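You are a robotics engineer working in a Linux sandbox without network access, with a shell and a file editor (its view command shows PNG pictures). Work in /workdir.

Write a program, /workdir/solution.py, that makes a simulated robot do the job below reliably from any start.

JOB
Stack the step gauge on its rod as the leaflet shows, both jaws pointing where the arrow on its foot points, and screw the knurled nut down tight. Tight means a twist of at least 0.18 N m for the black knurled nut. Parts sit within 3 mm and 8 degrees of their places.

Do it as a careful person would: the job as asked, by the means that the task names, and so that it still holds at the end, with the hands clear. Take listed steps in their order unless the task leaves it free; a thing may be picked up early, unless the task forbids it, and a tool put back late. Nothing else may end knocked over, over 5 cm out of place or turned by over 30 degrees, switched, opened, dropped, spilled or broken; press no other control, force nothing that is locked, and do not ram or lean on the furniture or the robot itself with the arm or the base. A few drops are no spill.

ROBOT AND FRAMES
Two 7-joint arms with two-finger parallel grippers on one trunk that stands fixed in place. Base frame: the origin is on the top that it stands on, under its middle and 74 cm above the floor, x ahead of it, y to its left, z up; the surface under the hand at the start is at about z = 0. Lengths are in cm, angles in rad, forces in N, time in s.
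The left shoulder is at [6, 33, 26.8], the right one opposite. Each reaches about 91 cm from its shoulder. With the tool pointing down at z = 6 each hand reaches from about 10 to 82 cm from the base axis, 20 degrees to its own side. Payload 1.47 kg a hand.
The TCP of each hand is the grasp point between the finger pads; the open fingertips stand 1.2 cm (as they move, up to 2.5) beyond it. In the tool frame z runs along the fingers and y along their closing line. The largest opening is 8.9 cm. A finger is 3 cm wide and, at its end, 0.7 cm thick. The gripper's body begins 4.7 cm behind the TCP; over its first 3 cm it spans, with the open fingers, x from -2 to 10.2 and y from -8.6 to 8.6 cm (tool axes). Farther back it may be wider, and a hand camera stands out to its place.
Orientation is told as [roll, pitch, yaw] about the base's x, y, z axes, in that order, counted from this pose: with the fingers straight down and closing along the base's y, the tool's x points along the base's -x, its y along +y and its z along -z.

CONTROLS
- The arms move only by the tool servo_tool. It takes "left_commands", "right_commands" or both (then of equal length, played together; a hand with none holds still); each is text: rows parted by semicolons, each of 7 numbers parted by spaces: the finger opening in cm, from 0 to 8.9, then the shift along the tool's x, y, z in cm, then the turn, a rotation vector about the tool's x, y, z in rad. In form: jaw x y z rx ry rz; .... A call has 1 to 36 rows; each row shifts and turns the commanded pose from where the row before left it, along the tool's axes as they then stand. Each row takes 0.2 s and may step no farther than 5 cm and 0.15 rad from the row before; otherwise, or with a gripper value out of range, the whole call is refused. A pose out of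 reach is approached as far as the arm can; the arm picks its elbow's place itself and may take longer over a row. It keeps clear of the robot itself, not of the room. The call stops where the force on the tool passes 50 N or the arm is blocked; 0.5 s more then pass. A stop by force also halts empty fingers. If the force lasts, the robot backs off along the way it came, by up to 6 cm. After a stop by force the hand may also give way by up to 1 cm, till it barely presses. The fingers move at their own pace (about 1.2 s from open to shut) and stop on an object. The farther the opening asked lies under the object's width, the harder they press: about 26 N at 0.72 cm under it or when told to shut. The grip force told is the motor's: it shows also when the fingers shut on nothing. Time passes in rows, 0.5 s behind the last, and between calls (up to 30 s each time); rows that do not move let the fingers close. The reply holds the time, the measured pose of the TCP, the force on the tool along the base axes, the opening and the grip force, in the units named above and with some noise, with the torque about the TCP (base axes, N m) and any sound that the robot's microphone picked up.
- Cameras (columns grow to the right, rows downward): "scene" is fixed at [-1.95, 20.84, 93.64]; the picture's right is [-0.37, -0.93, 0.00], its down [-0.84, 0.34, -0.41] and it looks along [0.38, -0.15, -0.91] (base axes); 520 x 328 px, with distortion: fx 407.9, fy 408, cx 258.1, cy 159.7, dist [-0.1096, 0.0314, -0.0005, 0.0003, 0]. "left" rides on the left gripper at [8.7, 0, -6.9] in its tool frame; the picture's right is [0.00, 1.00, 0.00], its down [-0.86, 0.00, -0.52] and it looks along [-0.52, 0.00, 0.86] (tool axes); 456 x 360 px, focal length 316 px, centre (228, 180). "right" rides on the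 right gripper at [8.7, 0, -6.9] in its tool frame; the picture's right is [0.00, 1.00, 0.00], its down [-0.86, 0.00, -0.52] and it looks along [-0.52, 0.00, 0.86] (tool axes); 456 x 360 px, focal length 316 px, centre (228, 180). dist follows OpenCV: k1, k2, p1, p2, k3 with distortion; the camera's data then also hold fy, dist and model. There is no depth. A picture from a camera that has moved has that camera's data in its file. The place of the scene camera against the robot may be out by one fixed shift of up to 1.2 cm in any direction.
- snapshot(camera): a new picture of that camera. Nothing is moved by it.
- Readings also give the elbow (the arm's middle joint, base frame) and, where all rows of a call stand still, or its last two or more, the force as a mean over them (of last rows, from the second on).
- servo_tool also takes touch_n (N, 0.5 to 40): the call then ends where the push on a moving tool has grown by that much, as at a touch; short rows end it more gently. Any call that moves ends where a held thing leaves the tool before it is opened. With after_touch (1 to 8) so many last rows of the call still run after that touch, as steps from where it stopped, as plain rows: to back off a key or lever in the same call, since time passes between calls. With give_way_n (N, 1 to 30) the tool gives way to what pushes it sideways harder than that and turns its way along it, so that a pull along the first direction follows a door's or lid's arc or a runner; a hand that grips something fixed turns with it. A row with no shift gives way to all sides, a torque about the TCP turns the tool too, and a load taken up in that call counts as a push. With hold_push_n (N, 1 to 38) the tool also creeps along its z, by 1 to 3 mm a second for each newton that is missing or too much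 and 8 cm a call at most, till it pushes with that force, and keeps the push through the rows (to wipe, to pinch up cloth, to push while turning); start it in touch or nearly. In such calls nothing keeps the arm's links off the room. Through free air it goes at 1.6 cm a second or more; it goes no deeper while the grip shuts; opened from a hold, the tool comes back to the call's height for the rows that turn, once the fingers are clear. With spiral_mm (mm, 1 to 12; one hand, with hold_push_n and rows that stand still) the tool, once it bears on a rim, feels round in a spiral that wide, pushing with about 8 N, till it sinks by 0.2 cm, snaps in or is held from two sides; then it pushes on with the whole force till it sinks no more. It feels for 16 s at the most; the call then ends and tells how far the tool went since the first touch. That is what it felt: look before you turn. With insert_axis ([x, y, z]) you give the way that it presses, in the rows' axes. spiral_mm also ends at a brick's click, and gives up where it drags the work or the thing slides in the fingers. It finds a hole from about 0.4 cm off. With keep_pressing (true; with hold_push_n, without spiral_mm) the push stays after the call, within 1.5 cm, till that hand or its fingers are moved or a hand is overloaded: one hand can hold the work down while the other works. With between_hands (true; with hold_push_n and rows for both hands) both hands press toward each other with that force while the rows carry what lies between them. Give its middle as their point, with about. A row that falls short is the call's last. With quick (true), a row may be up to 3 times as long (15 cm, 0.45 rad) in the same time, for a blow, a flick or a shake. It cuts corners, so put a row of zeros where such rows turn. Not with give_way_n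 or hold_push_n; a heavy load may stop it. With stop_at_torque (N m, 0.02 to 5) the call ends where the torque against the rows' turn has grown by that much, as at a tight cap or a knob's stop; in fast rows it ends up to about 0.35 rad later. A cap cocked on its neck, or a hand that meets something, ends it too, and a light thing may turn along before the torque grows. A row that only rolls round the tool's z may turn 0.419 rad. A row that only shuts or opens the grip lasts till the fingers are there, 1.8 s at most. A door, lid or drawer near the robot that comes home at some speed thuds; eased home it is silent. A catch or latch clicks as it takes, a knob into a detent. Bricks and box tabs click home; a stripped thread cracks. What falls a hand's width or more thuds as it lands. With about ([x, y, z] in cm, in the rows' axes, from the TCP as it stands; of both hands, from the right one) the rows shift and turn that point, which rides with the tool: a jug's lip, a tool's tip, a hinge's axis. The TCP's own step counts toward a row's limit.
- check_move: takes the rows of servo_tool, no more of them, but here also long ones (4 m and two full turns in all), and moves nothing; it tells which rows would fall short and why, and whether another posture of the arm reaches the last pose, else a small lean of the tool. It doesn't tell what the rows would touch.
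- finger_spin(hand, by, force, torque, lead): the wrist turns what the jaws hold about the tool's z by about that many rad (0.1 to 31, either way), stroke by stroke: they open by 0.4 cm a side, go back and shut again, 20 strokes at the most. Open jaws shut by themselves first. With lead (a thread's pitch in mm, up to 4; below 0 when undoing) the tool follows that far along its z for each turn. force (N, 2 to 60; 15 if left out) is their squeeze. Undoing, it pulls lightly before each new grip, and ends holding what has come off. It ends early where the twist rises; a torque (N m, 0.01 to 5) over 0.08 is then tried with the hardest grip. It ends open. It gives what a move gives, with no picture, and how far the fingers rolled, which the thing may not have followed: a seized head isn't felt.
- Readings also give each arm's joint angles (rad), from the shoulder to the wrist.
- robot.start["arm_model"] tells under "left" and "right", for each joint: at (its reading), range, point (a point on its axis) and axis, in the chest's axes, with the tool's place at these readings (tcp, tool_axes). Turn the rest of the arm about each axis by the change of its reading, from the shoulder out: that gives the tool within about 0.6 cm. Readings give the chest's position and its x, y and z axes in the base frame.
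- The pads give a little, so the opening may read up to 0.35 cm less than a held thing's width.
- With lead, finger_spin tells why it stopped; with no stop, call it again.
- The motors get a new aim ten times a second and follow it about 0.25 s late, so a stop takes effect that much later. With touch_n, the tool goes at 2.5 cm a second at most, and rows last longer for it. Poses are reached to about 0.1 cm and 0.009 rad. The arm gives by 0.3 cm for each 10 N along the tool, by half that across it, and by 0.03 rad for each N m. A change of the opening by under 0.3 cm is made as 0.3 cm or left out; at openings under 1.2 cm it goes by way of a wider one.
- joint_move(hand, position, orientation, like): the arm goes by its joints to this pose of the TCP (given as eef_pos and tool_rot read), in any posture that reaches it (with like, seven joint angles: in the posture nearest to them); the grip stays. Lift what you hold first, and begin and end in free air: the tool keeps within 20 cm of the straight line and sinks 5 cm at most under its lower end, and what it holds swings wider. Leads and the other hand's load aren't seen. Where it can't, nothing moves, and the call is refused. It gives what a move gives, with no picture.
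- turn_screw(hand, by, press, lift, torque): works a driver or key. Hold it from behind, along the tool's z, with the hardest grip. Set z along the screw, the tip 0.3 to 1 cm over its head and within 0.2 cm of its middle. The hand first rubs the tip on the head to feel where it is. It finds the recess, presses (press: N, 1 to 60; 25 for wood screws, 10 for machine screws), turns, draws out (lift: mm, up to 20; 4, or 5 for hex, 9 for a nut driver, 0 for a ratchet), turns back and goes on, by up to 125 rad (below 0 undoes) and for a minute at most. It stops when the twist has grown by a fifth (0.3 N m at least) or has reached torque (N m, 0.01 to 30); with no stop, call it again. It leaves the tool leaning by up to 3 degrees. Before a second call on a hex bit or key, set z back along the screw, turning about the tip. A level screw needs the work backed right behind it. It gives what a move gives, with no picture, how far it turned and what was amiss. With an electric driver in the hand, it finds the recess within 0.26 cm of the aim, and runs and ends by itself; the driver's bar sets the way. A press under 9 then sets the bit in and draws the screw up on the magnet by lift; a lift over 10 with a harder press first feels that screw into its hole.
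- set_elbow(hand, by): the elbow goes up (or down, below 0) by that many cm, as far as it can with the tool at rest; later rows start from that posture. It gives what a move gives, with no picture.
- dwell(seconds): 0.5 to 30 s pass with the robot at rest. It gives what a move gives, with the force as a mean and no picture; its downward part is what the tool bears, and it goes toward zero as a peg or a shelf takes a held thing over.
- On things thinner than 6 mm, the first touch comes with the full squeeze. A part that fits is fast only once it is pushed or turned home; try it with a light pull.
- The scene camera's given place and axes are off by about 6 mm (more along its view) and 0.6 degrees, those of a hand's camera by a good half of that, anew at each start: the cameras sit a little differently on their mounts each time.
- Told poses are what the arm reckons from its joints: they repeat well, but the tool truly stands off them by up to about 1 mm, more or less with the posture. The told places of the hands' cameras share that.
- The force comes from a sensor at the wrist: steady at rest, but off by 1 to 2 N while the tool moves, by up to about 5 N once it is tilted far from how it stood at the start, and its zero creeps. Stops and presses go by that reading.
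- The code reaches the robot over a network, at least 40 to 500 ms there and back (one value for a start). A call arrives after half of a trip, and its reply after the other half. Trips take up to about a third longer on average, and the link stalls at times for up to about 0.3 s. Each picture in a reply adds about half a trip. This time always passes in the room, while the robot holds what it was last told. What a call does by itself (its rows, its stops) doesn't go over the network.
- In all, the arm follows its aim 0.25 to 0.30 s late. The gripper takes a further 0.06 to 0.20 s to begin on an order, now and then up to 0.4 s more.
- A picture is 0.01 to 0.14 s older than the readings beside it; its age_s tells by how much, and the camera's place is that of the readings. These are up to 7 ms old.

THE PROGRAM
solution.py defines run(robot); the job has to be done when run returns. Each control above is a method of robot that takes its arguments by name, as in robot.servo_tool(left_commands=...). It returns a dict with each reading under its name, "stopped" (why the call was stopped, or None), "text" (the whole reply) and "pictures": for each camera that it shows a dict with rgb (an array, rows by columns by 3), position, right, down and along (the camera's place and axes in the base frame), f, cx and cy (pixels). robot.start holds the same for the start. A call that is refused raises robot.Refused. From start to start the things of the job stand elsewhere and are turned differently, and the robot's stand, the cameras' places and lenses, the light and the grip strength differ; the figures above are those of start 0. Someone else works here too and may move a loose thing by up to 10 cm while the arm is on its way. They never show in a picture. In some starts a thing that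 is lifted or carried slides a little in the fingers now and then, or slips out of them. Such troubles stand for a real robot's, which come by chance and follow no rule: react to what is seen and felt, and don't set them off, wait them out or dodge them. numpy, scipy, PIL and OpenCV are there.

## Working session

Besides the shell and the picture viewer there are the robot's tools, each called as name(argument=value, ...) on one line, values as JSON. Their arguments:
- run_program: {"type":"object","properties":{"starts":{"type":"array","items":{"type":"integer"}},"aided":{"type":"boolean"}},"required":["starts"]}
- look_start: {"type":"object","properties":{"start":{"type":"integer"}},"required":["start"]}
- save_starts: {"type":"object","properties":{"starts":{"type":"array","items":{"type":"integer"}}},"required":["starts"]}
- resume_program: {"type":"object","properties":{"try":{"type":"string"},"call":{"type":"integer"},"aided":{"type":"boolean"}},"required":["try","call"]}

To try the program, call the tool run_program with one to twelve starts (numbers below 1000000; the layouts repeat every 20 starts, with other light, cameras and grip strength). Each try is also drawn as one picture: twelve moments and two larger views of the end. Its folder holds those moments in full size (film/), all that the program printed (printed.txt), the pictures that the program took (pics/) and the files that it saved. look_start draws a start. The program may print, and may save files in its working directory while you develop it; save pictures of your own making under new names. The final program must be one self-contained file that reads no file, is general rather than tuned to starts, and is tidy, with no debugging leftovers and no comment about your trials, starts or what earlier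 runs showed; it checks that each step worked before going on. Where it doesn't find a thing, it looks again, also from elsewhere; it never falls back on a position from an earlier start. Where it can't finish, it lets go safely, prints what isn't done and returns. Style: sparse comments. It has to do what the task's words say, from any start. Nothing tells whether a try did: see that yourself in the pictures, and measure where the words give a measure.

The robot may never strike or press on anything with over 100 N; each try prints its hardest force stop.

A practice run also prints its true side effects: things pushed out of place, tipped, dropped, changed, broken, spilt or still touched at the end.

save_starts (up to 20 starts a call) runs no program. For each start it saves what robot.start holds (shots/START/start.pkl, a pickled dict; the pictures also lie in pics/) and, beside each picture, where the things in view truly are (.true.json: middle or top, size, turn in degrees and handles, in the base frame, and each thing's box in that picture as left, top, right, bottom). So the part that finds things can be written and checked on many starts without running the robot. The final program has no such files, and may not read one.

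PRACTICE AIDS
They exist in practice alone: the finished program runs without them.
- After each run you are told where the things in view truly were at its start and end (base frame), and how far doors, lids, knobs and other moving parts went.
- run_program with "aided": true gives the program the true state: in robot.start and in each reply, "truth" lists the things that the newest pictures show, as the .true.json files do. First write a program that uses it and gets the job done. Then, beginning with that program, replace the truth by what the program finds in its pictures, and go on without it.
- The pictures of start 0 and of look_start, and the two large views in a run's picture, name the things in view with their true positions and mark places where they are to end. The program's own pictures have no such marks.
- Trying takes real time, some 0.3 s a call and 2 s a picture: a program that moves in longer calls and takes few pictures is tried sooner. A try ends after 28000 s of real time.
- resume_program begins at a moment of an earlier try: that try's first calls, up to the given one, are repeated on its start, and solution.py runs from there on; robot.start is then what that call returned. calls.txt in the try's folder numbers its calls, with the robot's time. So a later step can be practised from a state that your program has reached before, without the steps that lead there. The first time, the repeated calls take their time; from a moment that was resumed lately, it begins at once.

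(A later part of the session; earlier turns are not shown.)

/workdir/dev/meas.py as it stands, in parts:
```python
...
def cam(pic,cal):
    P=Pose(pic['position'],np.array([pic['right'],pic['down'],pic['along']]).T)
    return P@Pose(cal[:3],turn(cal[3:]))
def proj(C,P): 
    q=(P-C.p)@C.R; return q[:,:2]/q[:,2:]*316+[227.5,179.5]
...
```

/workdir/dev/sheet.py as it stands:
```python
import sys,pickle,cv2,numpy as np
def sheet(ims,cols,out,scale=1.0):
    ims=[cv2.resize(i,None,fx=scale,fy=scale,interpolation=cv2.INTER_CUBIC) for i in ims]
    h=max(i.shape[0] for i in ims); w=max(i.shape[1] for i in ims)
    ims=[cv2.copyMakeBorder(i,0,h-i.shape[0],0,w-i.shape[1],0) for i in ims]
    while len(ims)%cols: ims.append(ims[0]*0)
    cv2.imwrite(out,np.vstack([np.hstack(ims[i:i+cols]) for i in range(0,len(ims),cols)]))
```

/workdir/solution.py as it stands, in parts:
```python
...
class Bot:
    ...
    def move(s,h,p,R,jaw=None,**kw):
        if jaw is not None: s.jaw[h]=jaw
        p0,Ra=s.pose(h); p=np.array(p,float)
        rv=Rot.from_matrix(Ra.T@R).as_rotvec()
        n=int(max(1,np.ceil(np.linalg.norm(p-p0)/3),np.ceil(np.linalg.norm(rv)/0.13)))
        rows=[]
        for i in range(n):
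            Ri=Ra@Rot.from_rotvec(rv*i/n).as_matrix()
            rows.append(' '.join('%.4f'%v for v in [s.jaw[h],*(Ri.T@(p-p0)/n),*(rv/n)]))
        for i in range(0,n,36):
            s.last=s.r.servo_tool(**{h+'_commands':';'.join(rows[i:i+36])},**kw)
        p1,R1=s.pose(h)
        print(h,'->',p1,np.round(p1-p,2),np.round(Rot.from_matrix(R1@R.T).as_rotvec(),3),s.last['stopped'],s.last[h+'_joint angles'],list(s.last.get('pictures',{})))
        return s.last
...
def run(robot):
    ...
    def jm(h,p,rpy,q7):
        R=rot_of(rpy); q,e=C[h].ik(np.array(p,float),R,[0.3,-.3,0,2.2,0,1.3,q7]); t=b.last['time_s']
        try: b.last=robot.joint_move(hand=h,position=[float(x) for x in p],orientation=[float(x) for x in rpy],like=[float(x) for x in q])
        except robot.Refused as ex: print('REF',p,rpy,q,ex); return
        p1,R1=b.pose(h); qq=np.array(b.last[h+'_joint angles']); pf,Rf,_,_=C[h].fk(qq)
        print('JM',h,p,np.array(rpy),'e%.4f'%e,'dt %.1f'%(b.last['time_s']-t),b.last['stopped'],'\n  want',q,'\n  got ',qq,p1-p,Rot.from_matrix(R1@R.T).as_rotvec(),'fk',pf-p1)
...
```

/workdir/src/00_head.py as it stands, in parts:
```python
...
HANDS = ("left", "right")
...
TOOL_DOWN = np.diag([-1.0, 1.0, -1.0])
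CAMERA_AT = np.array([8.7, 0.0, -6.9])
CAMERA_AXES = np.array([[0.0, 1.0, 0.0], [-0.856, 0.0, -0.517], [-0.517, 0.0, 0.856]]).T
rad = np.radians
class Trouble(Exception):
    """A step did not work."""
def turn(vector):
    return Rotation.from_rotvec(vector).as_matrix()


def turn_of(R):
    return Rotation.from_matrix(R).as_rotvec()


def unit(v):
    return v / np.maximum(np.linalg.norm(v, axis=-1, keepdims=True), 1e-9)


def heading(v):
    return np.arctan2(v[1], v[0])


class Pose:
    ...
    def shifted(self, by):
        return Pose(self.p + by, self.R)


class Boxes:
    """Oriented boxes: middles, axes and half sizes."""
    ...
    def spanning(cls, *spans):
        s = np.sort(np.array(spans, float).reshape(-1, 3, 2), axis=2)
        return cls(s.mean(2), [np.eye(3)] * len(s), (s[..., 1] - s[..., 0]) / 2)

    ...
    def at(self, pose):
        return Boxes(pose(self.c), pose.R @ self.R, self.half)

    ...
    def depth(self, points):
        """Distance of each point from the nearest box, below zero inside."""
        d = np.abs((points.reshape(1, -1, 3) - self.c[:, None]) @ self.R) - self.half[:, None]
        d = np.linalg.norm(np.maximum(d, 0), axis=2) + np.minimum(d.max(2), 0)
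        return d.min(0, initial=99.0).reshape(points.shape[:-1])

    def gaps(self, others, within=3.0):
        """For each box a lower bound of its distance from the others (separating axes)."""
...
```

View /workdir/v/a.png

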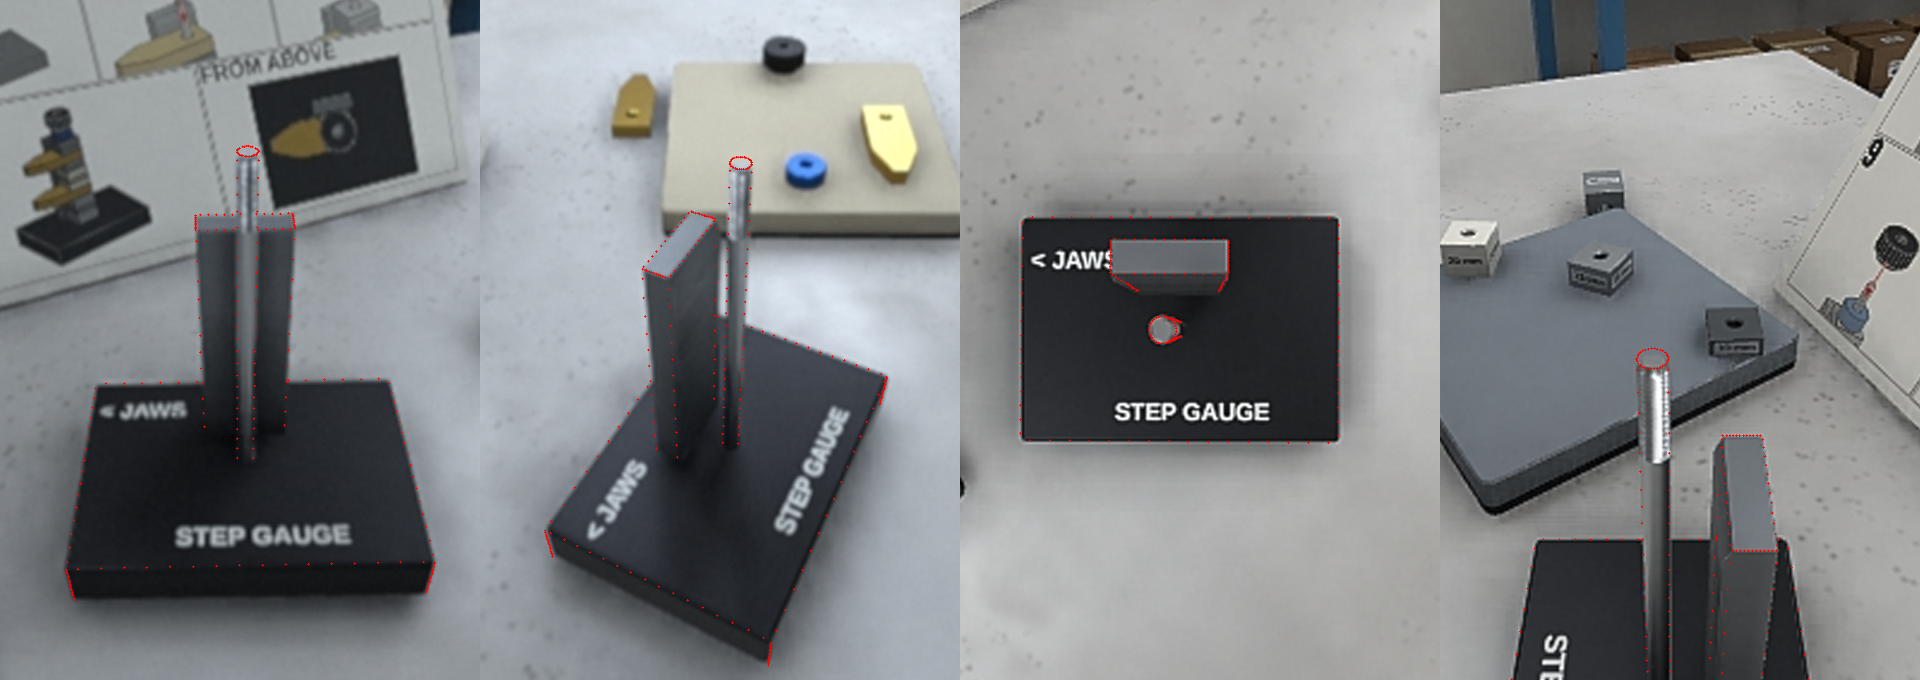

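```bash
cd /workdir; cat > src/30_arm.py <<'EOF'


# The robot

def fingertip(opening):
    """How far the fingertips stand beyond the TCP."""
    return np.sqrt(5.5 ** 2 - (opening / 2 - 0.9) ** 2) - 2.99


def finger_boxes(opening):
    tip, y = fingertip(opening), opening / 2
    spans = []
    for side in (1, -1):
        spans += [[-1.6, 1.6, side * y, side * (y + 0.75), tip - 1.0, tip],
                  [-1.6, 1.6, side * y, side * (y + 1.45), tip - 4.0, tip - 1.0],
                  [-1.6, 1.6, side * (y + 0.1), side * (y + 2.7), tip - 5.6, tip - 4.0],
                  [-1.0, 1.0, side * (y + 0.1), side * max(y + 4.2, 6.0), -8.0, tip - 5.2]]
    return Boxes.spanning(*spans)


def palm_boxes():
    body = Boxes.spanning([-2.4, 2.4, -5.0, 5.0, -6.0, -4.7], [-2.7, 2.7, -5.0, 5.0, -8.0, -6.0],
                          [-3.1, 3.1, -5.0, 5.0, -11.0, -8.0], [-3.8, 3.8, -4.8, 4.8, -18.0, -11.0])
    camera = Boxes([(9.1, 0, -7.9), (5.8, 0, -10.3)], [CAMERA_AXES, turn(-0.62 * Y)],
                   [(1.8, 1.7, 1.2), (3.4, 0.7, 0.6)])
    return body + camera


PALM = palm_boxes()
TRUNK = Boxes.spanning([-9, 7, -5, 5, 0, 14], [-6, 3, -4, 4, 0, 110])


def hand_boxes(opening):
    return finger_boxes(opening) + PALM


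def clearances(boxes, poses, obstacles):
    """For boxes that ride with each pose: gaps to the obstacles and heights over the table."""
    p, R = np.array([t.p for t in poses]), np.array([t.R for t in poses])
    placed = Boxes(np.einsum("nij,bj->nbi", R, boxes.c) + p[:, None], R[:, None] @ boxes.R,
                   np.tile(boxes.half, (len(p), 1)))
    low = placed.c[:, 2] - (np.abs(placed.R[:, 2]) * placed.half).sum(1)
    return placed.gaps(obstacles, 2.0).reshape(len(p), -1), low.reshape(len(p), -1)


class Arm:
    """Kinematics of one arm, and what it was last told."""

    def __init__(self, name, start):
        model, chest = start["arm_model"][name], Pose(start["chest position"], np.array(start["chest axes"]).T)
        self.name, self.side = name, 1 if name == "left" else -1
        self.zero = np.array(model["at"])
        self.low, self.high = np.array(model["range"]).T
        self.points, self.axes = chest(model["point"]), unit(np.array(model["axis"]) @ chest.R.T)
        self.tool = chest @ Pose(model["tcp"], turn(turn_of(np.array(model["tool_axes"]).T)))
        self.opening, self.held, self.grasp = 8.9, None, None
        self.lens = np.zeros(6)
        self.read(start)
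        self.aim = self.pose

    def read(self, reply):
        n = self.name
        self.pose = Pose(reply[n + "_eef_pos"], Rotation.from_euler("xyz", reply[n + "_tool_rot"]).as_matrix() @ TOOL_DOWN)
        self.q = np.array(reply[n + "_joint angles"])
        self.force, self.torque = np.array(reply[n + "_contact_force"]), np.array(reply[n + "_ft_torque"])
        self.width = reply[n + "_grip_width"]

    def forward(self, q):
        R, t, points, axes = np.eye(3), np.zeros(3), [], []
        for p, a, step in zip(self.points, self.axes, turn(self.axes * (q - self.zero)[:, None])):
            points.append(R @ p + t)
            axes.append(R @ a)
            t, R = t + R @ (p - step @ p), R @ step
        return Pose(t, R) @ self.tool, np.array(points), np.array(axes)

    def inverse(self, goal, q, elbow=None):
        """Joint angles for goal near q; with elbow given, the spare freedom seeks room to the joints' ends."""
        for i in range(60):
            pose, points, axes = self.forward(q)
            error = np.r_[(goal.p - pose.p) / 30, turn_of(goal.R @ pose.R.T)]
            J = np.r_[np.cross(axes, pose.p - points).T / 30, axes.T]
            back = J.T @ np.linalg.inv(J @ J.T + 1e-4 * np.eye(6))
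            step = back @ error
            if elbow is not None and i < 45:
                wish = 0.8 * (np.maximum(self.low + 0.55 - q, 0) - np.maximum(q - self.high + 0.55, 0))
                wish[2] += 0.15 * (elbow - q[2])
                wish[4] -= 0.05 * q[4]
                step += wish - back @ (J @ wish)
            q = np.clip(q + step / max(1, np.abs(step).max() / 0.4), self.low, self.high)
            if np.abs(step).max() < 1e-3:
                break
        room = np.minimum(q - self.low, self.high - q)
        return q if np.abs(error).max() < 3e-3 and room.min() > 0.08 and room[6] > 0.15 else None

    def postures(self, goal):
        wrist = goal.p - 22 * goal.R[:, 2] - self.points[0]
        swing = -self.side * heading(wrist)
        for elbow in (0.0, -0.7, 0.7):
            seed = np.array([swing - 0.7 * elbow, -0.4, elbow, 2.3, 0, 1.3, 0])
            twist = turn_of(goal.R @ self.forward(seed)[0].R.T) @ self.forward(seed)[2][6]
            for last in (twist, twist - np.sign(twist) * 2 * np.pi):
                if abs(last) < 4.2:
                    q = self.inverse(goal, np.r_[seed[:6], np.clip(last, -2.8, 2.8)], elbow)
                    if q is not None:
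                        yield q

    def links(self, q):
        """Balls that cover the arm: column and upper arm first, then forearm and wrist."""
        tool, p, a = self.forward(q)
        forearm = p[4] + 20 * a[4] * np.sign(a[4] @ (p[3] - p[4]))
        lines = [(p[0] * [1, 1, 0], p[0], 5, 6.5), (p[0], p[2], 5, 6.5), (p[3], forearm, 4, 6.5),
                 (forearm, p[4], 5, 5.5), (p[4] - 2.5 * a[5], p[4] + 2.5 * a[5], 2, 5.5),
                 (tool.p - 24 * tool.R[:, 2], tool.p - 18 * tool.R[:, 2], 3, 4.8)]
        return (np.concatenate([np.linspace(u, v, n) for u, v, n, _ in lines]),
                np.concatenate([np.full(n, r) for _, _, n, r in lines]))

    def boxes(self):
        boxes = hand_boxes(max(self.opening, self.width))
        return boxes + self.held.kind.solid.at(self.grasp) if self.held else boxes
EOF
cat > /tmp/t.py <<'EOF'
exec(open('/workdir/dev/meas.py').read().split("if __name__")[0]); exec(open('/workdir/src/30_arm.py').read())
import sys; sys.path.insert(0,'/workdir/dev'); from sheet import sheet
L=[l for l in pickle.load(open('runs/003_start20/log.pkl','rb')) if l['name']=='grip']
ims=[]
for l in L:
    C=cam(l['pic'],np.array([-.222,.114,.025,.001,-.001,.002])); r=l['read']
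    T=Pose(r['right_eef_pos'],Rotation.from_euler('xyz',r['right_tool_rot']).as_matrix()@TOOL_DOWN)
    B=hand_boxes(r['right_grip_width']).at(T)
    im=cv2.resize(l['pic']['rgb'][:,:,::-1],None,fx=4,fy=4,interpolation=cv2.INTER_CUBIC); im=(255*(im/255.)**.6).astype(np.uint8)
    S=np.array(list(itertools.product([-1,1],repeat=3)))
    for c,R,h in zip(B.c,B.R,B.half):
        u=np.round(proj(C,c+(S*h)@R.T)*4+1.5).astype(int)
        for i in range(8):
            for j in range(i):
                if abs(S[i]-S[j]).sum()==2: cv2.line(im,tuple(u[i]),tuple(u[j]),(0,0,255),1)
    ims.append(im[::-1,::-1][350:1100,600:1360])
sheet(ims[1:],3,'v/a.png',.85)
EOF
python3 /tmp/t.py
```

```text
Traceback (most recent call last):
  File "/tmp/t.py", line 7, in <module>
    T=Pose(r['right_eef_pos'],Rotation.from_euler('xyz',r['right_tool_rot']).as_matrix()@TOOL_DOWN)
           ~^^^^^^^^^^^^^^^^^
KeyError: 'right_eef_pos'
```

View /workdir/v/a.png

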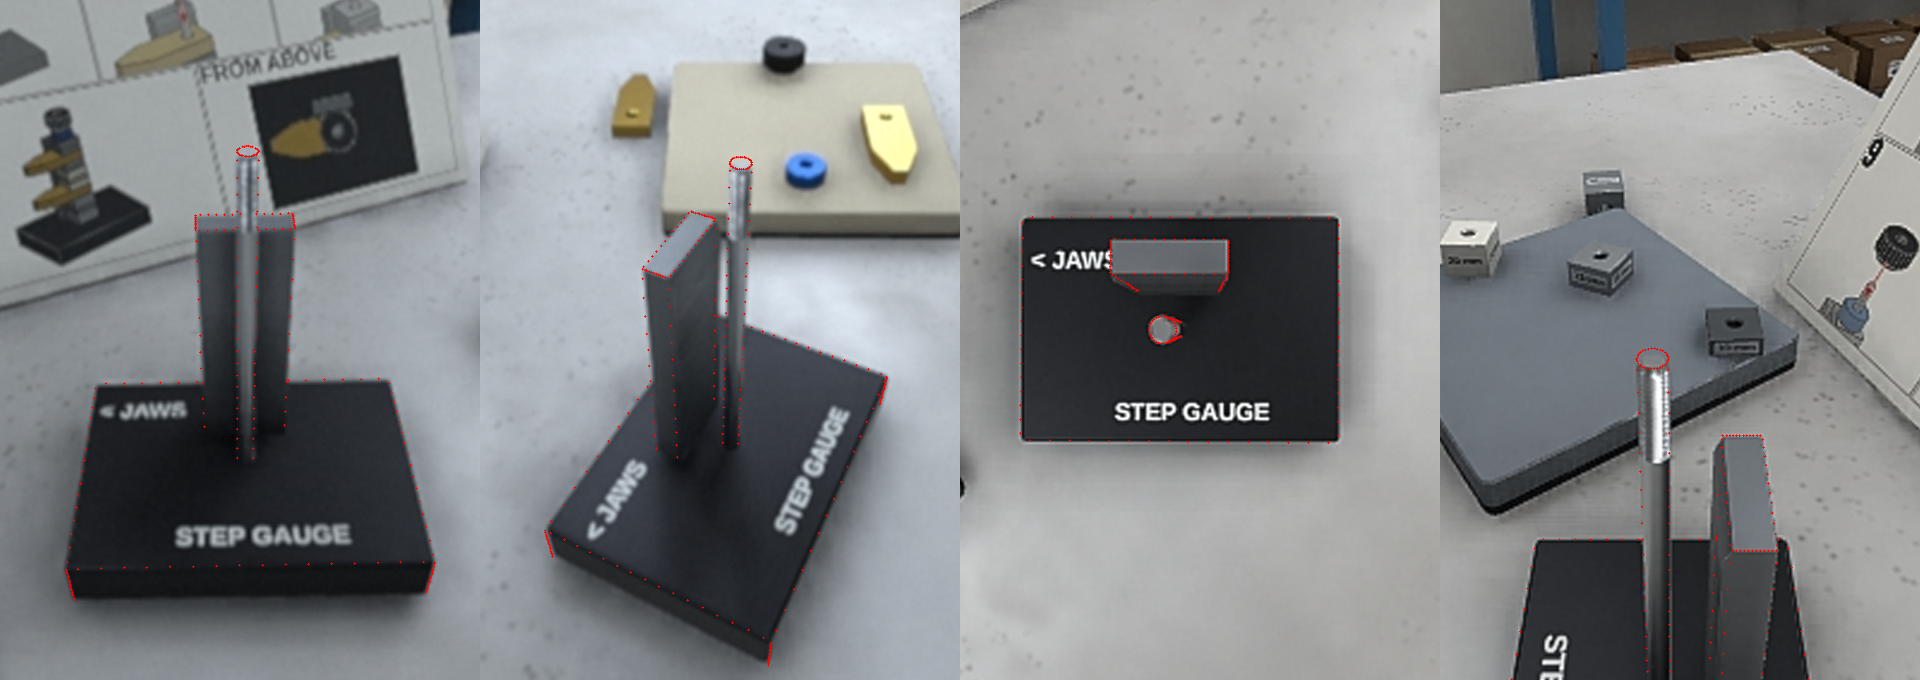

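```bash
cd /workdir; python3 - <<'EOF'
s=open('/tmp/t.py').read()
s=s.replace("for l in L:\n","print(L[0]['read'])\nfor l,(p,yaw,w) in zip(L,[([34.92,-14.94,29.97],0,2.4),([35,-14.95,29.95],rad(30),2.4),([35.01,-14.88,29.92],rad(120)-.228,2.4),([35.02,-14.93,29.95],rad(120)-.228,8.9)]):\n")
s=s.replace("T=Pose(r['right_eef_pos'],Rotation.from_euler('xyz',r['right_tool_rot']).as_matrix()@TOOL_DOWN)","T=Pose(p,turn(Z*yaw)@TOOL_DOWN)").replace("r['right_grip_width']","w")
open('/tmp/t.py','w').write(s)
EOF
python3 /tmp/t.py
```

```text
{'stopped': None, 'text': 'taken', 'taken': '', 'truth': [{'name': 'step gauge foot', 'centre': [34.2, 10.4, 7.3], 'size': [12.0, 8.5, 14.6], 'yaw': -112.0, 'tilt': 0, 'foot_top_z': [0.0, 14.6]}, {'name': 'tall steel stacking block', 'centre': [42.8, 42.4, 1.2], 'size': [2.4, 2.4, 3.0], 'yaw': -14.0, 'tilt': 90, 'foot_top_z': [0.0, 2.4]}, {'name': 'measuring jaw', 'centre': [42.2, -16.3, 0.5], 'size': [6.4, 2.4, 1.0], 'yaw': 94.0, 'tilt': 180, 'foot_top_z': [0.0, 1.0]}, {'name': 'white ceramic stacking block', 'centre': [33.7, 36.4, 2.8], 'size': [2.4, 2.4, 2.0], 'yaw': -25.0, 'tilt': 0, 'foot_top_z': [1.8, 3.8]}, {'name': 'grey carbide stacking block', 'centre': [43.6, 25.3, 2.3], 'size': [2.4, 2.4, 1.0], 'yaw': 70.0, 'tilt': 0, 'foot_top_z': [1.8, 2.8]}, {'name': 'measuring jaw', 'centre': [26.8, -10.4, 2.3], 'size': [6.4, 2.4, 1.0], 'yaw': -85.0, 'tilt': 0, 'foot_top_z': [1.8, 2.8]}, {'name': 'short steel stacking block', 'centre': [39.6, 32.4, 2.6], 'size': [2.4, 2.4, 1.5], 'yaw': -138.0, 'tilt': 0, 'foot_top_z': [1.8, 3.3]}, {'name': 'blue thrust collar', 'centre': [31.5, -7.3, 2.3], 'size': [2.2, 2.2, 1.0], 'yaw': 97.0, 'tilt': 0, 'foot_top_z': [1.8, 2.8]}, {'name': 'black knurled nut', 'centre': [33.0, -19.4, 2.6], 'size': [2.8, 2.8,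 1.6], 'yaw': -156.0, 'tilt': 0, 'foot_top_z': [1.8, 3.4]}, {'name': 'beige step gauge board', 'centre': [31.5, -12.5, 0.9], 'size': [16.0, 16.0, 1.8], 'yaw': -85.0, 'tilt': 0, 'foot_top_z': [0.0, 1.8]}, {'name': 'step gauge leaflet', 'centre': [59.0, 9.9, 13.3], 'size': [42.0, 19.3, 26.5], 'yaw': -88.0, 'tilt': 0, 'foot_top_z': [0.0, 26.5]}]}
```

View /workdir/v/a.png

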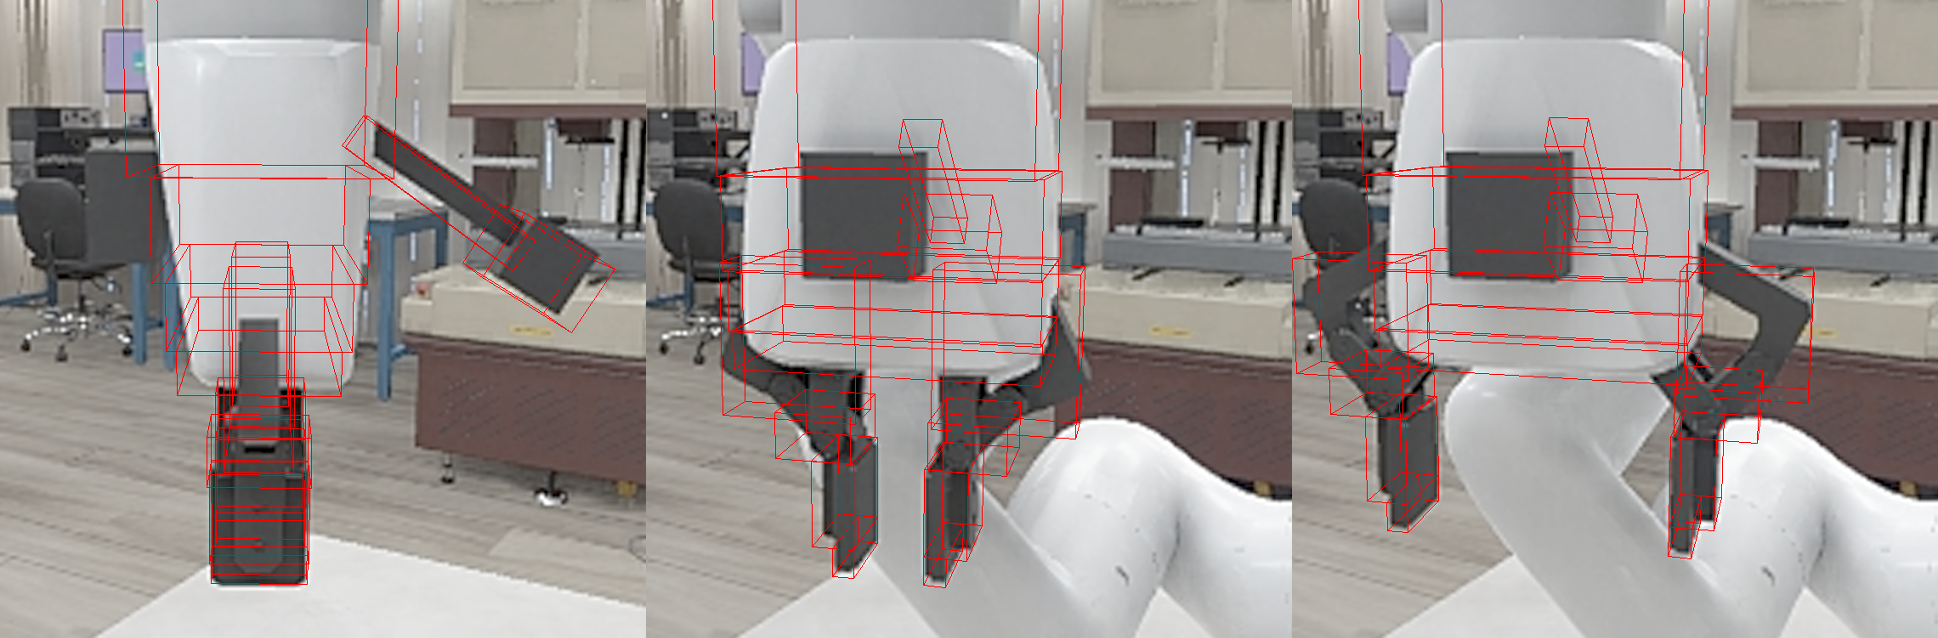

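```bash
cd /workdir; cat > /tmp/t2.py <<'EOF'
exec(open('/workdir/dev/meas.py').read().split("if __name__")[0]); exec(open('/workdir/src/30_arm.py').read())
st=pickle.load(open('shots/0/start.pkl','rb')); a=Arm('right',st)
for q in ([0.724, -0.476, -0.133, 2.285, -0.065, 1.328, -3.044],[2.991,-1.887,-0.414,2.072,-1.21,2.721,-3.058]):
    T,p,_=a.forward(np.array(q)); print(T.p,T.R[:,0],p[3],p[4])
EOF
python3 /tmp/t2.py; python3 -c "
import sys; sys.path.insert(0,'dev')
from sheet import *
import glob
sheet([cv2.imread(f) for f in sorted(glob.glob('runs/003_start20/film/*.png'))[-2:]],2,'v/a.png',1.2)"
```

```text
[ 34.936 -14.915  29.885] [-0.866 -0.5   -0.002] [ -0.144 -39.334  55.23 ] [ 28.696 -19.309  54.551]
[ 35.009 -14.882  29.953] [ 0.29  -0.957  0.001] [ 35.319 -35.294  22.252] [ 37.779 -21.934  54.635]
```

View /workdir/v/a.png

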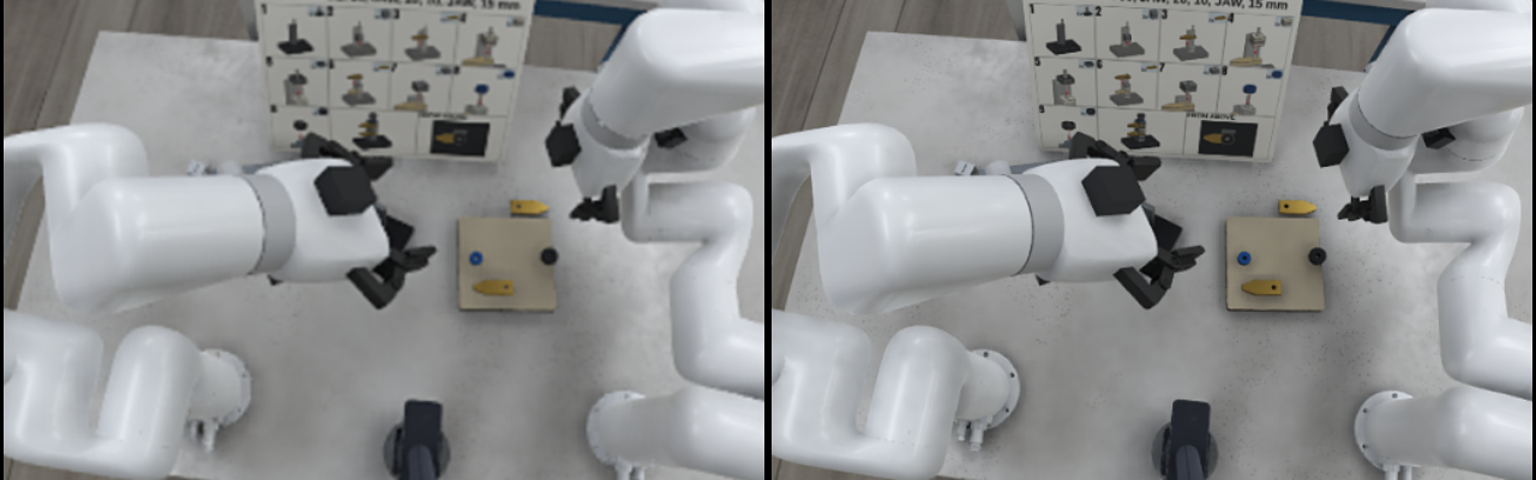

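```bash
cd /workdir; python3 - <<'EOF'
s=open('src/30_arm.py').read()
s=s.replace("[-3.8, 3.8, -4.8, 4.8, -18.0, -11.0])","[-3.8, 3.8, -4.8, 4.8, -18.0, -11.0],\n                          [-5.8, -2.5, -1.9, 1.9, -11.8, -8.0])")
s=s.replace("[(1.8, 1.7, 1.2), (3.4, 0.7, 0.6)]","[(1.8, 1.6, 1.2), (3.4, 0.7, 0.6)]").replace("(9.1, 0, -7.9)","(9.1, 0, -8.0)")
open('src/30_arm.py','w').write(s)
EOF
cat > src/35_rig.py <<'EOF'


def viewing_pose(target, azimuth, elevation, distance):
    """The tool pose whose camera looks at target."""
    R = turn(Z * azimuth) @ turn(Y * (elevation - rad(58.9))) @ TOOL_DOWN
    return Pose(target - R @ (distance * CAMERA_AXES[:, 2] + CAMERA_AT), R)


class Rig:
    """Moves the arms, keeping them clear of each other and of what is known of the room."""

    def __init__(self, robot, obstacles):
        self.robot, self.obstacles = robot, obstacles
        self.arms = [Arm(name, robot.start) for name in HANDS]
        self.parked = set()

    def other(self, arm):
        return self.arms[arm is self.arms[0]]

    def call(self, control, **arguments):
        reply = getattr(self.robot, control)(**arguments)
        for arm in self.arms:
            arm.read(reply)
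        return reply

    def arm_clear(self, arm, q, boxes, room, other_q):
        """Whether the links keep off the room, and links and hand off the rest of the robot."""
        balls, radii = arm.links(q)
        hand = boxes.at(arm.forward(q)[0])
        if (room.depth(balls[5:]) - radii[5:]).min() < 1.0 or (balls[5:, 2] - radii[5:]).min() < 1.0:
            return False
        if (hand.depth(balls[:9]) - radii[:9]).min() < 1.5 or hand.gaps(TRUNK).min() < 1.5:
            return False
        if (np.linalg.norm(balls[-5:, None] - balls[:8], axis=2) - radii[-5:, None] - radii[:8]).min() < 0.5:
            return False
        other = self.other(arm)
        far, far_radii = other.links(other_q)
        far_hand = other.boxes().at(other.forward(other_q)[0])
        gaps = [np.linalg.norm(balls[:, None] - far, axis=2) - radii[:, None] - far_radii,
                hand.depth(far) - far_radii, (far_hand + TRUNK).depth(balls[5:]) - radii[5:], hand.gaps(far_hand)]
        return min(g.min() for g in gaps) > 1.5

    def posture(self, arm, goal, boxes, rise=0.0):
        """Joint angles for the pose rise above goal, from which the tool can sink straight to goal."""
        room, other_q = self.obstacles(), self.rest(self.other(arm))[1]
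        for q in arm.postures(goal):
            for height in np.linspace(0, rise, 1 + int(np.ceil(rise / 6))):
                q = arm.inverse(goal.shifted(Z * height), q)
                if q is None or not self.arm_clear(arm, q, boxes, room, other_q):
                    break
            else:
                return q
        return None

    def rest(self, arm):
        goal = Pose([24, arm.side * 60, 36], turn(Z * arm.side * 2.6) @ TOOL_DOWN)
        if arm.rest is None:
            arm.rest = next(arm.postures(goal))
        return goal, arm.rest

    def park(self, arm):
        if arm not in self.parked:
            self.follow(arm, *self.rest(arm))
            self.parked.add(arm)

    def way_clear(self, arm, start, end, room):
        boxes = arm.boxes()
        way = np.linspace(start, end, 3 + int(np.abs(end - start)[:6].max() / 0.07 + abs(end - start)[6] / 0.2))
        gaps, heights = clearances(boxes, [arm.forward(q)[0] for q in way], room)
        gaps = np.minimum(gaps, heights).min(1)
        if gaps.min() < min(1.8, gaps[0] - 0.1, gaps[-1] - 0.1):
            return False
        return all(self.arm_clear(arm, q, boxes, room, self.other(arm).q) for q in way[2:-1:2])

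    def follow(self, arm, goal, q):
        """Goes by the joints to goal, over higher ground where the direct way is not free."""
        room = self.obstacles()

        def above(joints, height):
            pose = arm.forward(joints)[0]
            return arm.inverse(pose.shifted(Z * max(0.0, height - pose.p[2])), joints)

        def routes():
            yield [q]
            for height in (22, 28, 36):
                first, last = above(arm.q, height), above(q, height)
                yield from ([first, q], [last, q], [first, last, q])
            yield [above(arm.q, 30), self.rest(arm)[1], above(q, 30), q]

        for route in routes():
            if any(r is None for r in route):
                continue
            if all(self.way_clear(arm, a, b, room) for a, b in zip([arm.q] + route, route)):
                try:
                    for joints in route:
                        if joints is q or np.abs(joints - arm.q).max() > 0.03:
                            self.jump(arm, goal if joints is q else arm.forward(joints)[0], joints)
                    return
                except self.robot.Refused:
                    continue
        raise Trouble(f"no free way for the {arm.name} arm")

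    def jump(self, arm, goal, q):
        self.parked.discard(arm)
        angles = Rotation.from_matrix(goal.R @ TOOL_DOWN).as_euler("xyz")
        reply = self.call("joint_move", hand=arm.name, position=goal.p.tolist(), orientation=angles.tolist(),
                          like=q.tolist())
        arm.aim = goal
        if reply["stopped"] or np.linalg.norm(arm.pose.p - goal.p) > 0.6:
            arm.aim = arm.pose
            raise Trouble(f"the {arm.name} arm fell short: {reply['stopped']}")

    def travel(self, arm, goal, q):
        self.park(self.other(arm))
        self.follow(arm, goal, q)

    def slide(self, arm, goal, step=1.5, touch=None):
        """Moves the tool straight to goal; tells whether it got there."""
        self.parked.discard(arm)
        shift, twist = goal.p - arm.aim.p, turn_of(arm.aim.R.T @ goal.R)
        n = int(np.clip(np.ceil(max(np.linalg.norm(shift) / step, np.linalg.norm(twist) / 0.1)), 1, 36))
        rows = [[arm.opening, *((arm.aim.R @ turn(twist * i / n)).T @ shift / n), *(twist / n)] for i in range(n)]
        text = "; ".join(" ".join(f"{v:.5f}" for v in row) for row in rows)
        reply = self.call("servo_tool", **{arm.name + "_commands": text}, **({"touch_n": touch} if touch else {}))
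        arrived = not reply["stopped"] and np.linalg.norm(arm.pose.p - goal.p) < 0.6
        arm.aim = goal if arrived else arm.pose
        return arrived

    def grip(self, arm, opening):
        arm.opening = float(np.clip(opening, 0, 8.9))
        self.slide(arm, arm.aim)

    def picture(self, arm):
        return View(self.robot.snapshot(camera=arm.name)["pictures"][arm.name], arm)

    def look(self, arms, target, azimuth, elevation, distance):
        """A picture of target from about the given side, or None if no hand can get there."""
        changes = itertools.product((0, 0.25, -0.25, 0.5, -0.5, 0.8, -0.8), (0, 0.2, 0.4), (0, 4, 9), arms)
        for swing, steeper, farther, arm in sorted(changes, key=lambda c: abs(c[0]) + 1.5 * c[1] + 0.08 * c[2]
                                                   + 0.7 * arms.index(c[3])):
            if arm.held or elevation + steeper > 1.6:
                continue
            goal = viewing_pose(target, azimuth + swing, elevation + steeper, distance + farther)
            gaps, heights = clearances(arm.boxes(), [goal], self.obstacles())
            q = self.posture(arm, goal, arm.boxes()) if gaps.min() > 1.9 and heights.min() > 5.5 else None
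            if q is not None:
                try:
                    self.travel(arm, goal, q)
                    return self.picture(arm)
                except Trouble:
                    continue
        return None
EOF
sed -i 's/        self.opening, self.held, self.grasp = 8.9, None, None/        self.opening, self.held, self.grasp, self.rest = 8.9, None, None, None/' src/30_arm.py
cat > dev/collect.py <<'EOF'
import pickle,time
class View:
    def __init__(s,pic,arm): s.d=dict(pic=pic,hand=arm.name,tool=(arm.pose.p,arm.pose.R),width=arm.width)
def run(robot):
    T=robot.start['truth']; get=lambda n:[t for t in T if n in t['name']][0]
    P=lambda t:Pose(t['centre'],turn(Z*rad(t['yaw'])))
    room=Boxes.spanning([-6,6,-4.25,4.25,-7.3,-5.3],[-1.5,1.5,-.3,2.4,-7,7.3]).at(P(get('foot')))
    room+=Boxes.spanning(*[[-22,22,-9.7+z*.6-1,10,z-13.3,z-13.3+3] for z in range(0,27,3)]).at(P(get('leaflet')))
    for n in('grey step','beige'): room+=Boxes.spanning([-8,8,-8,8,-1,4]).at(P(get(n)))
    rig=Rig(robot,lambda:room); log=[]
    def look(tag,*a):
        t=time.process_time(); v=rig.look(*a)
        print(tag,v and v.d['hand'],'%.1f'%(time.process_time()-t))
        if v: log.append(dict(tag=tag,**v.d))
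    for arm in rig.arms: rig.slide(arm,Pose([*arm.pose.p[:2],38],arm.pose.R),3)
    for arm in rig.arms[::-1]: look('over',[arm],np.array([34,arm.side*16,0]),0,rad(78),52)
    foot=get('foot')
    for arm,n in zip(rig.arms,('grey step','beige')):
        c=np.array(get(n)['centre']); az=heading(c-arm.points[0])
        for k in (-.8,.8,2.35,-2.35): look('side',[arm],c,az+arm.side*k,rad(66),34)
        for k in (-.8,.8): look('foot',[arm],np.array(foot['centre'])+Z,rad(foot['yaw']+90)+k,rad(52),24)
        for i,t in enumerate(T):
            if any(w in t['name'] for w in (('block',) if arm.side>0 else ('jaw','collar','nut'))):
                c=np.array(t['centre']); az=heading(c-arm.points[0])+arm.side*1.57
                for k in ((-.8,.8) if t['tilt'] not in(0,180) else (np.random.uniform(-2,2),)): look('part%d'%i,[arm,rig.other(arm)],c,az+k,rad(60),17)
    pickle.dump(dict(truth=T,views=log,start={k:v for k,v in robot.start.items() if k!='pictures'}),open('data.pkl','wb'))
EOF
cat src/00_head.py src/30_arm.py src/35_rig.py dev/collect.py > solution.py
```

```text
(no output)
```

run_program(starts=[101,102], aided=true)

```text
start 101: the program ran to its end; ended at 180 s after 110 calls; force stops 0; side effects: none; picture: runs/005_start101/film.png
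truly, at the start (base frame, cm): step gauge foot middle [26.7, 11.4, 7.3], turned 179.0 degrees; tall steel stacking block middle [28.4, 31.4, 3.3], turned -44.0 degrees; measuring jaw middle [35.1, -4.9, 2.3], turned 71.0 degrees; white ceramic stacking block middle [24.7, 37.9, 1.2], turned -162.0 degrees; grey carbide stacking block middle [31.9, 25.5, 2.3], turned 68.0 degrees; measuring jaw middle [26.6, -0.8, 2.3], turned -32.0 degrees; short steel stacking block middle [24.2, 24.1, 2.6], turned -170.0 degrees; blue thrust collar middle [22.2, -15.6, 1.2], turned -9.0 degrees; black knurled nut middle [17.1, -5.7, 1.4], turned -104.0 degrees; step gauge leaflet middle [51.6, 3.0, 13.3], turned -82.0 degrees; beige step gauge board middle [26.6, -7.5, 0.9], turned -105.0 degrees; grey step gauge board middle [23.6, 27.4, 0.9], turned -80.0 degrees
truly, at the end (base frame, cm): step gauge foot middle [26.7, 11.4, 7.3], turned 179.0 degrees; tall steel stacking block middle [28.4, 31.4, 3.3], turned -44.0 degrees; measuring jaw middle [35.1, -4.9, 2.3], turned 71.0 degrees; white ceramic stacking block middle [24.7, 37.9, 1.2], turned -162.0 degrees; grey carbide stacking block middle [31.9, 25.5, 2.3], turned 68.0 degrees; measuring jaw middle [26.6, -0.8, 2.3], turned -32.0 degrees; short steel stacking block middle [24.2, 24.1, 2.6], turned -170.0 degrees; blue thrust collar middle [22.2, -15.6, 1.2], turned -9.0 degrees; black knurled nut middle [17.1, -5.7, 1.4], turned -104.0 degrees; beige step gauge board middle [26.6, -7.5, 0.9], turned -105.0 degrees; grey step gauge board middle [23.6, 27.4, 0.9], turned -80.0 degrees; step gauge leaflet middle [51.6, 3.0, 13.3], turned -82.0 degrees
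over right 0.0
over left 0.1
side left 0.1
side left 0.1
side left 0.0
side left 0.0
foot left 0.0
foot left 0.0
part1 left 0.0
part3 left 0.1
part3 left 0.1
part4 left 0.0
part6 left 0.0
side right 0.1
side right 0.0
side right 0.0
side right 0.0
foot right 0.0
foot right 0.8
part2 right 0.0
part5 right 0.0
part7 right 0.0
part7 right 0.0
part8 right 0.0
part8 right 0.0

start 102: the program ran to its end; ended at 98 s after 57 calls; force stops 0; side effects: none; picture: runs/005_start102/film.png
truly, at the start (base frame, cm): step gauge foot middle [34.0, 1.3, 7.3], turned 5.0 degrees; tall steel stacking block middle [40.6, 29.3, 3.3], turned 43.0 degrees; measuring jaw middle [37.6, -11.1, 2.3], turned -73.0 degrees; white ceramic stacking block middle [44.6, 16.6, 1.2], turned 59.0 degrees; grey carbide stacking block middle [24.8, 14.1, 1.3], turned 51.0 degrees; measuring jaw middle [28.0, -10.9, 2.3], turned 99.0 degrees; short steel stacking block middle [34.7, 28.6, 2.5], turned -73.0 degrees; blue thrust collar middle [35.4, -23.7, 2.3], turned -101.0 degrees; black knurled nut middle [22.7, -20.1, 1.4], turned 79.0 degrees; beige step gauge board middle [34.6, -15.5, 0.9], turned -107.0 degrees; step gauge leaflet middle [58.0, -4.9, 13.3], turned -96.0 degrees; grey step gauge board middle [33.6, 22.6, 0.9], turned -93.0 degrees
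truly, at the end (base frame, cm): step gauge foot middle [34.0, 1.3, 7.3], turned 5.0 degrees; tall steel stacking block middle [40.6, 29.3, 3.3], turned 43.0 degrees; measuring jaw middle [37.6, -11.1, 2.3], turned -73.0 degrees; white ceramic stacking block middle [44.6, 16.6, 1.2], turned 59.0 degrees; grey carbide stacking block middle [24.8, 14.1, 1.3], turned 51.0 degrees; measuring jaw middle [28.0, -10.9, 2.3], turned 99.0 degrees; short steel stacking block middle [34.7, 28.6, 2.5], turned -73.0 degrees; blue thrust collar middle [35.4, -23.7, 2.3], turned -101.0 degrees; black knurled nut middle [22.7, -20.1, 1.4], turned 79.0 degrees; beige step gauge board middle [34.6, -15.5, 0.9], turned -107.0 degrees; step gauge leaflet middle [58.0, -4.9, 13.3], turned -96.0 degrees; grey step gauge board middle [33.6, 22.6, 0.9], turned -93.0 degrees
over right 0.0
over left 0.1
side left 0.0
side left 0.0
side left 0.0
side left 0.0
foot left 0.0
foot left 0.0
part1 left 0.0
part3 left 0.0
part3 left 0.0
part4 left 0.0
part4 left 0.0
part6 left 0.0
side right 0.1
side right 0.0
side right 0.0
side right 0.0
foot right 0.0
foot right 0.0
part2 right 0.0
part5 right 0.0
part7 right 0.0
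part8 right 0.0
part8 right 0.0
```

```bash
cd /workdir; cat runs/005*/printed.txt | tr '\n' ';'; tail -3 runs/005*/calls.txt
```

```text
over right 0.0;over left 0.1;side left 0.1;side left 0.1;side left 0.0;side left 0.0;foot left 0.0;foot left 0.0;part1 left 0.0;part3 left 0.1;part3 left 0.1;part4 left 0.0;part6 left 0.0;side right 0.1;side right 0.0;side right 0.0;side right 0.0;foot right 0.0;foot right 0.8;part2 right 0.0;part5 right 0.0;part7 right 0.0;part7 right 0.0;part8 right 0.0;part8 right 0.0;over right 0.0;over left 0.1;side left 0.0;side left 0.0;side left 0.0;side left 0.0;foot left 0.0;foot left 0.0;part1 left 0.0;part3 left 0.0;part3 left 0.0;part4 left 0.0;part4 left 0.0;part6 left 0.0;side right 0.1;side right 0.0;side right 0.0;side right 0.0;foot right 0.0;foot right 0.0;part2 right 0.0;part5 right 0.0;part7 right 0.0;part8 right 0.0;part8 right 0.0;tail: option used in invalid context -- 3
```

```bash
cd /workdir; awk '{printf "%s:%s ",$2,substr($4,1,2)}' runs/005_start101/calls.txt; ls -l --time-style=full-iso runs/005*/data.pkl; python3 -c "
import sys; sys.path.insert(0,'dev')
from sheet import *
L=pickle.load(open('runs/005_start101/data.pkl','rb'))['views']
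for l in L: print(l['tag'],l['hand'],l['pic']['position'].round(),l['pic']['along'].round(2),end=' | ')
sheet([l['pic']['rgb'][::-1,::-1,::-1] for l in L][:16],4,'v/a.png',1)"
```

```text
1.0:se 2.2:se 7.9:jo 9.4:jo 9.7:sn 12.7:jo 15.6:jo 15.9:sn 22.7:jo 23.0:sn 24.8:jo 31.4:jo 32.9:jo 33.2:sn 36.4:jo 36.8:sn 39.5:jo 39.9:sn 41.7:jo 42.0:sn 47.5:jo 47.8:sn 52.1:jo 52.4:sn 56.8:jo 57.0:sn 60.5:jo 60.8:sn 63.0:jo 63.3:sn 66.6:jo 67.0:sn 70.3:jo 75.6:jo 76.0:sn 82.3:jo 82.6:sn 85.6:jo 85.9:sn 88.8:jo 89.1:sn 91.3:jo 91.6:sn 94.2:jo 96.6:jo 99.5:jo 102.5:jo 105.1:jo 109.2:jo 115.5:jo 119.3:jo 122.8:jo 126.8:jo 132.5:jo 136.3:jo 140.5:jo 143.0:jo 144.5:jo 145.9:jo 149.9:jo 154.3:jo 156.9:jo 157.2:sn 159.8:jo 161.2:jo 161.5:sn 165.2:jo 165.5:sn 168.2:jo 168.6:sn 171.5:jo 171.8:sn 174.8:jo 175.1:sn 176.9:jo 179.7:jo 180.0:sn -rw-r--r-- 1 agent agent 12331058 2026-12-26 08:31:30.801425727 +0000 runs/005_start101/data.pkl
-rw-r--r-- 1 agent agent 12331059 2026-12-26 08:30:40.157423591 +0000 runs/005_start102/data.pkl
over right [ 23. -16.  51.] [ 0.21  0.   -0.98] | over left [23. 16. 51.] [ 0.21  0.   -0.98] | side left [15. 38. 32.] [ 0.26 -0.31 -0.91] | side left [10. 24. 32.] [ 0.4   0.1  -0.91] | side left [30. 15. 32.] [-0.18  0.36 -0.91] | side left [36. 34. 32.] [-0.36 -0.19 -0.91] | foot left [37. 21. 27.] [-0.45 -0.42 -0.79] | foot left [16. 22. 27.] [ 0.44 -0.44 -0.79] | part1 left [37. 32. 18.] [-0.5  -0.06 -0.87] | part3 left [22. 33. 17.] [ 0.16  0.28 -0.95] | part3 left [34. 33. 19.] [-0.43  0.25 -0.87] | part4 left [40. 25. 17.] [-0.49  0.06 -0.87] | part6 left [17. 19. 17.] [ 0.42  0.27 -0.87] | side right [ 28. -21.  32.] [-0.04  0.4  -0.91] | side right [13. -9. 32.] [ 0.41  0.04 -0.91] | side right [25.  6. 32.] [ 0.05 -0.41 -0.91] | side right [40. -6. 32.]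 [-0.4  -0.04 -0.91] | foot right [37. 22. 27.] [-0.45 -0.42 -0.79] | foot right [19. 19. 30.] [ 0.32 -0.32 -0.89] | part2 right [41.  1. 17.] [-0.36 -0.35 -0.87] | part5 right [16. -2. 20.] [ 0.5   0.06 -0.86] | part7 right [22. -7. 16.] [ 0.02 -0.5  -0.87] | part7 right [ 14. -16.  16.] [ 0.5   0.02 -0.86] | part8 right [14.  2. 16.] [ 0.19 -0.46 -0.87] | part8 right [ 9. -9. 16.] [ 0.46  0.2  -0.87] | 
```

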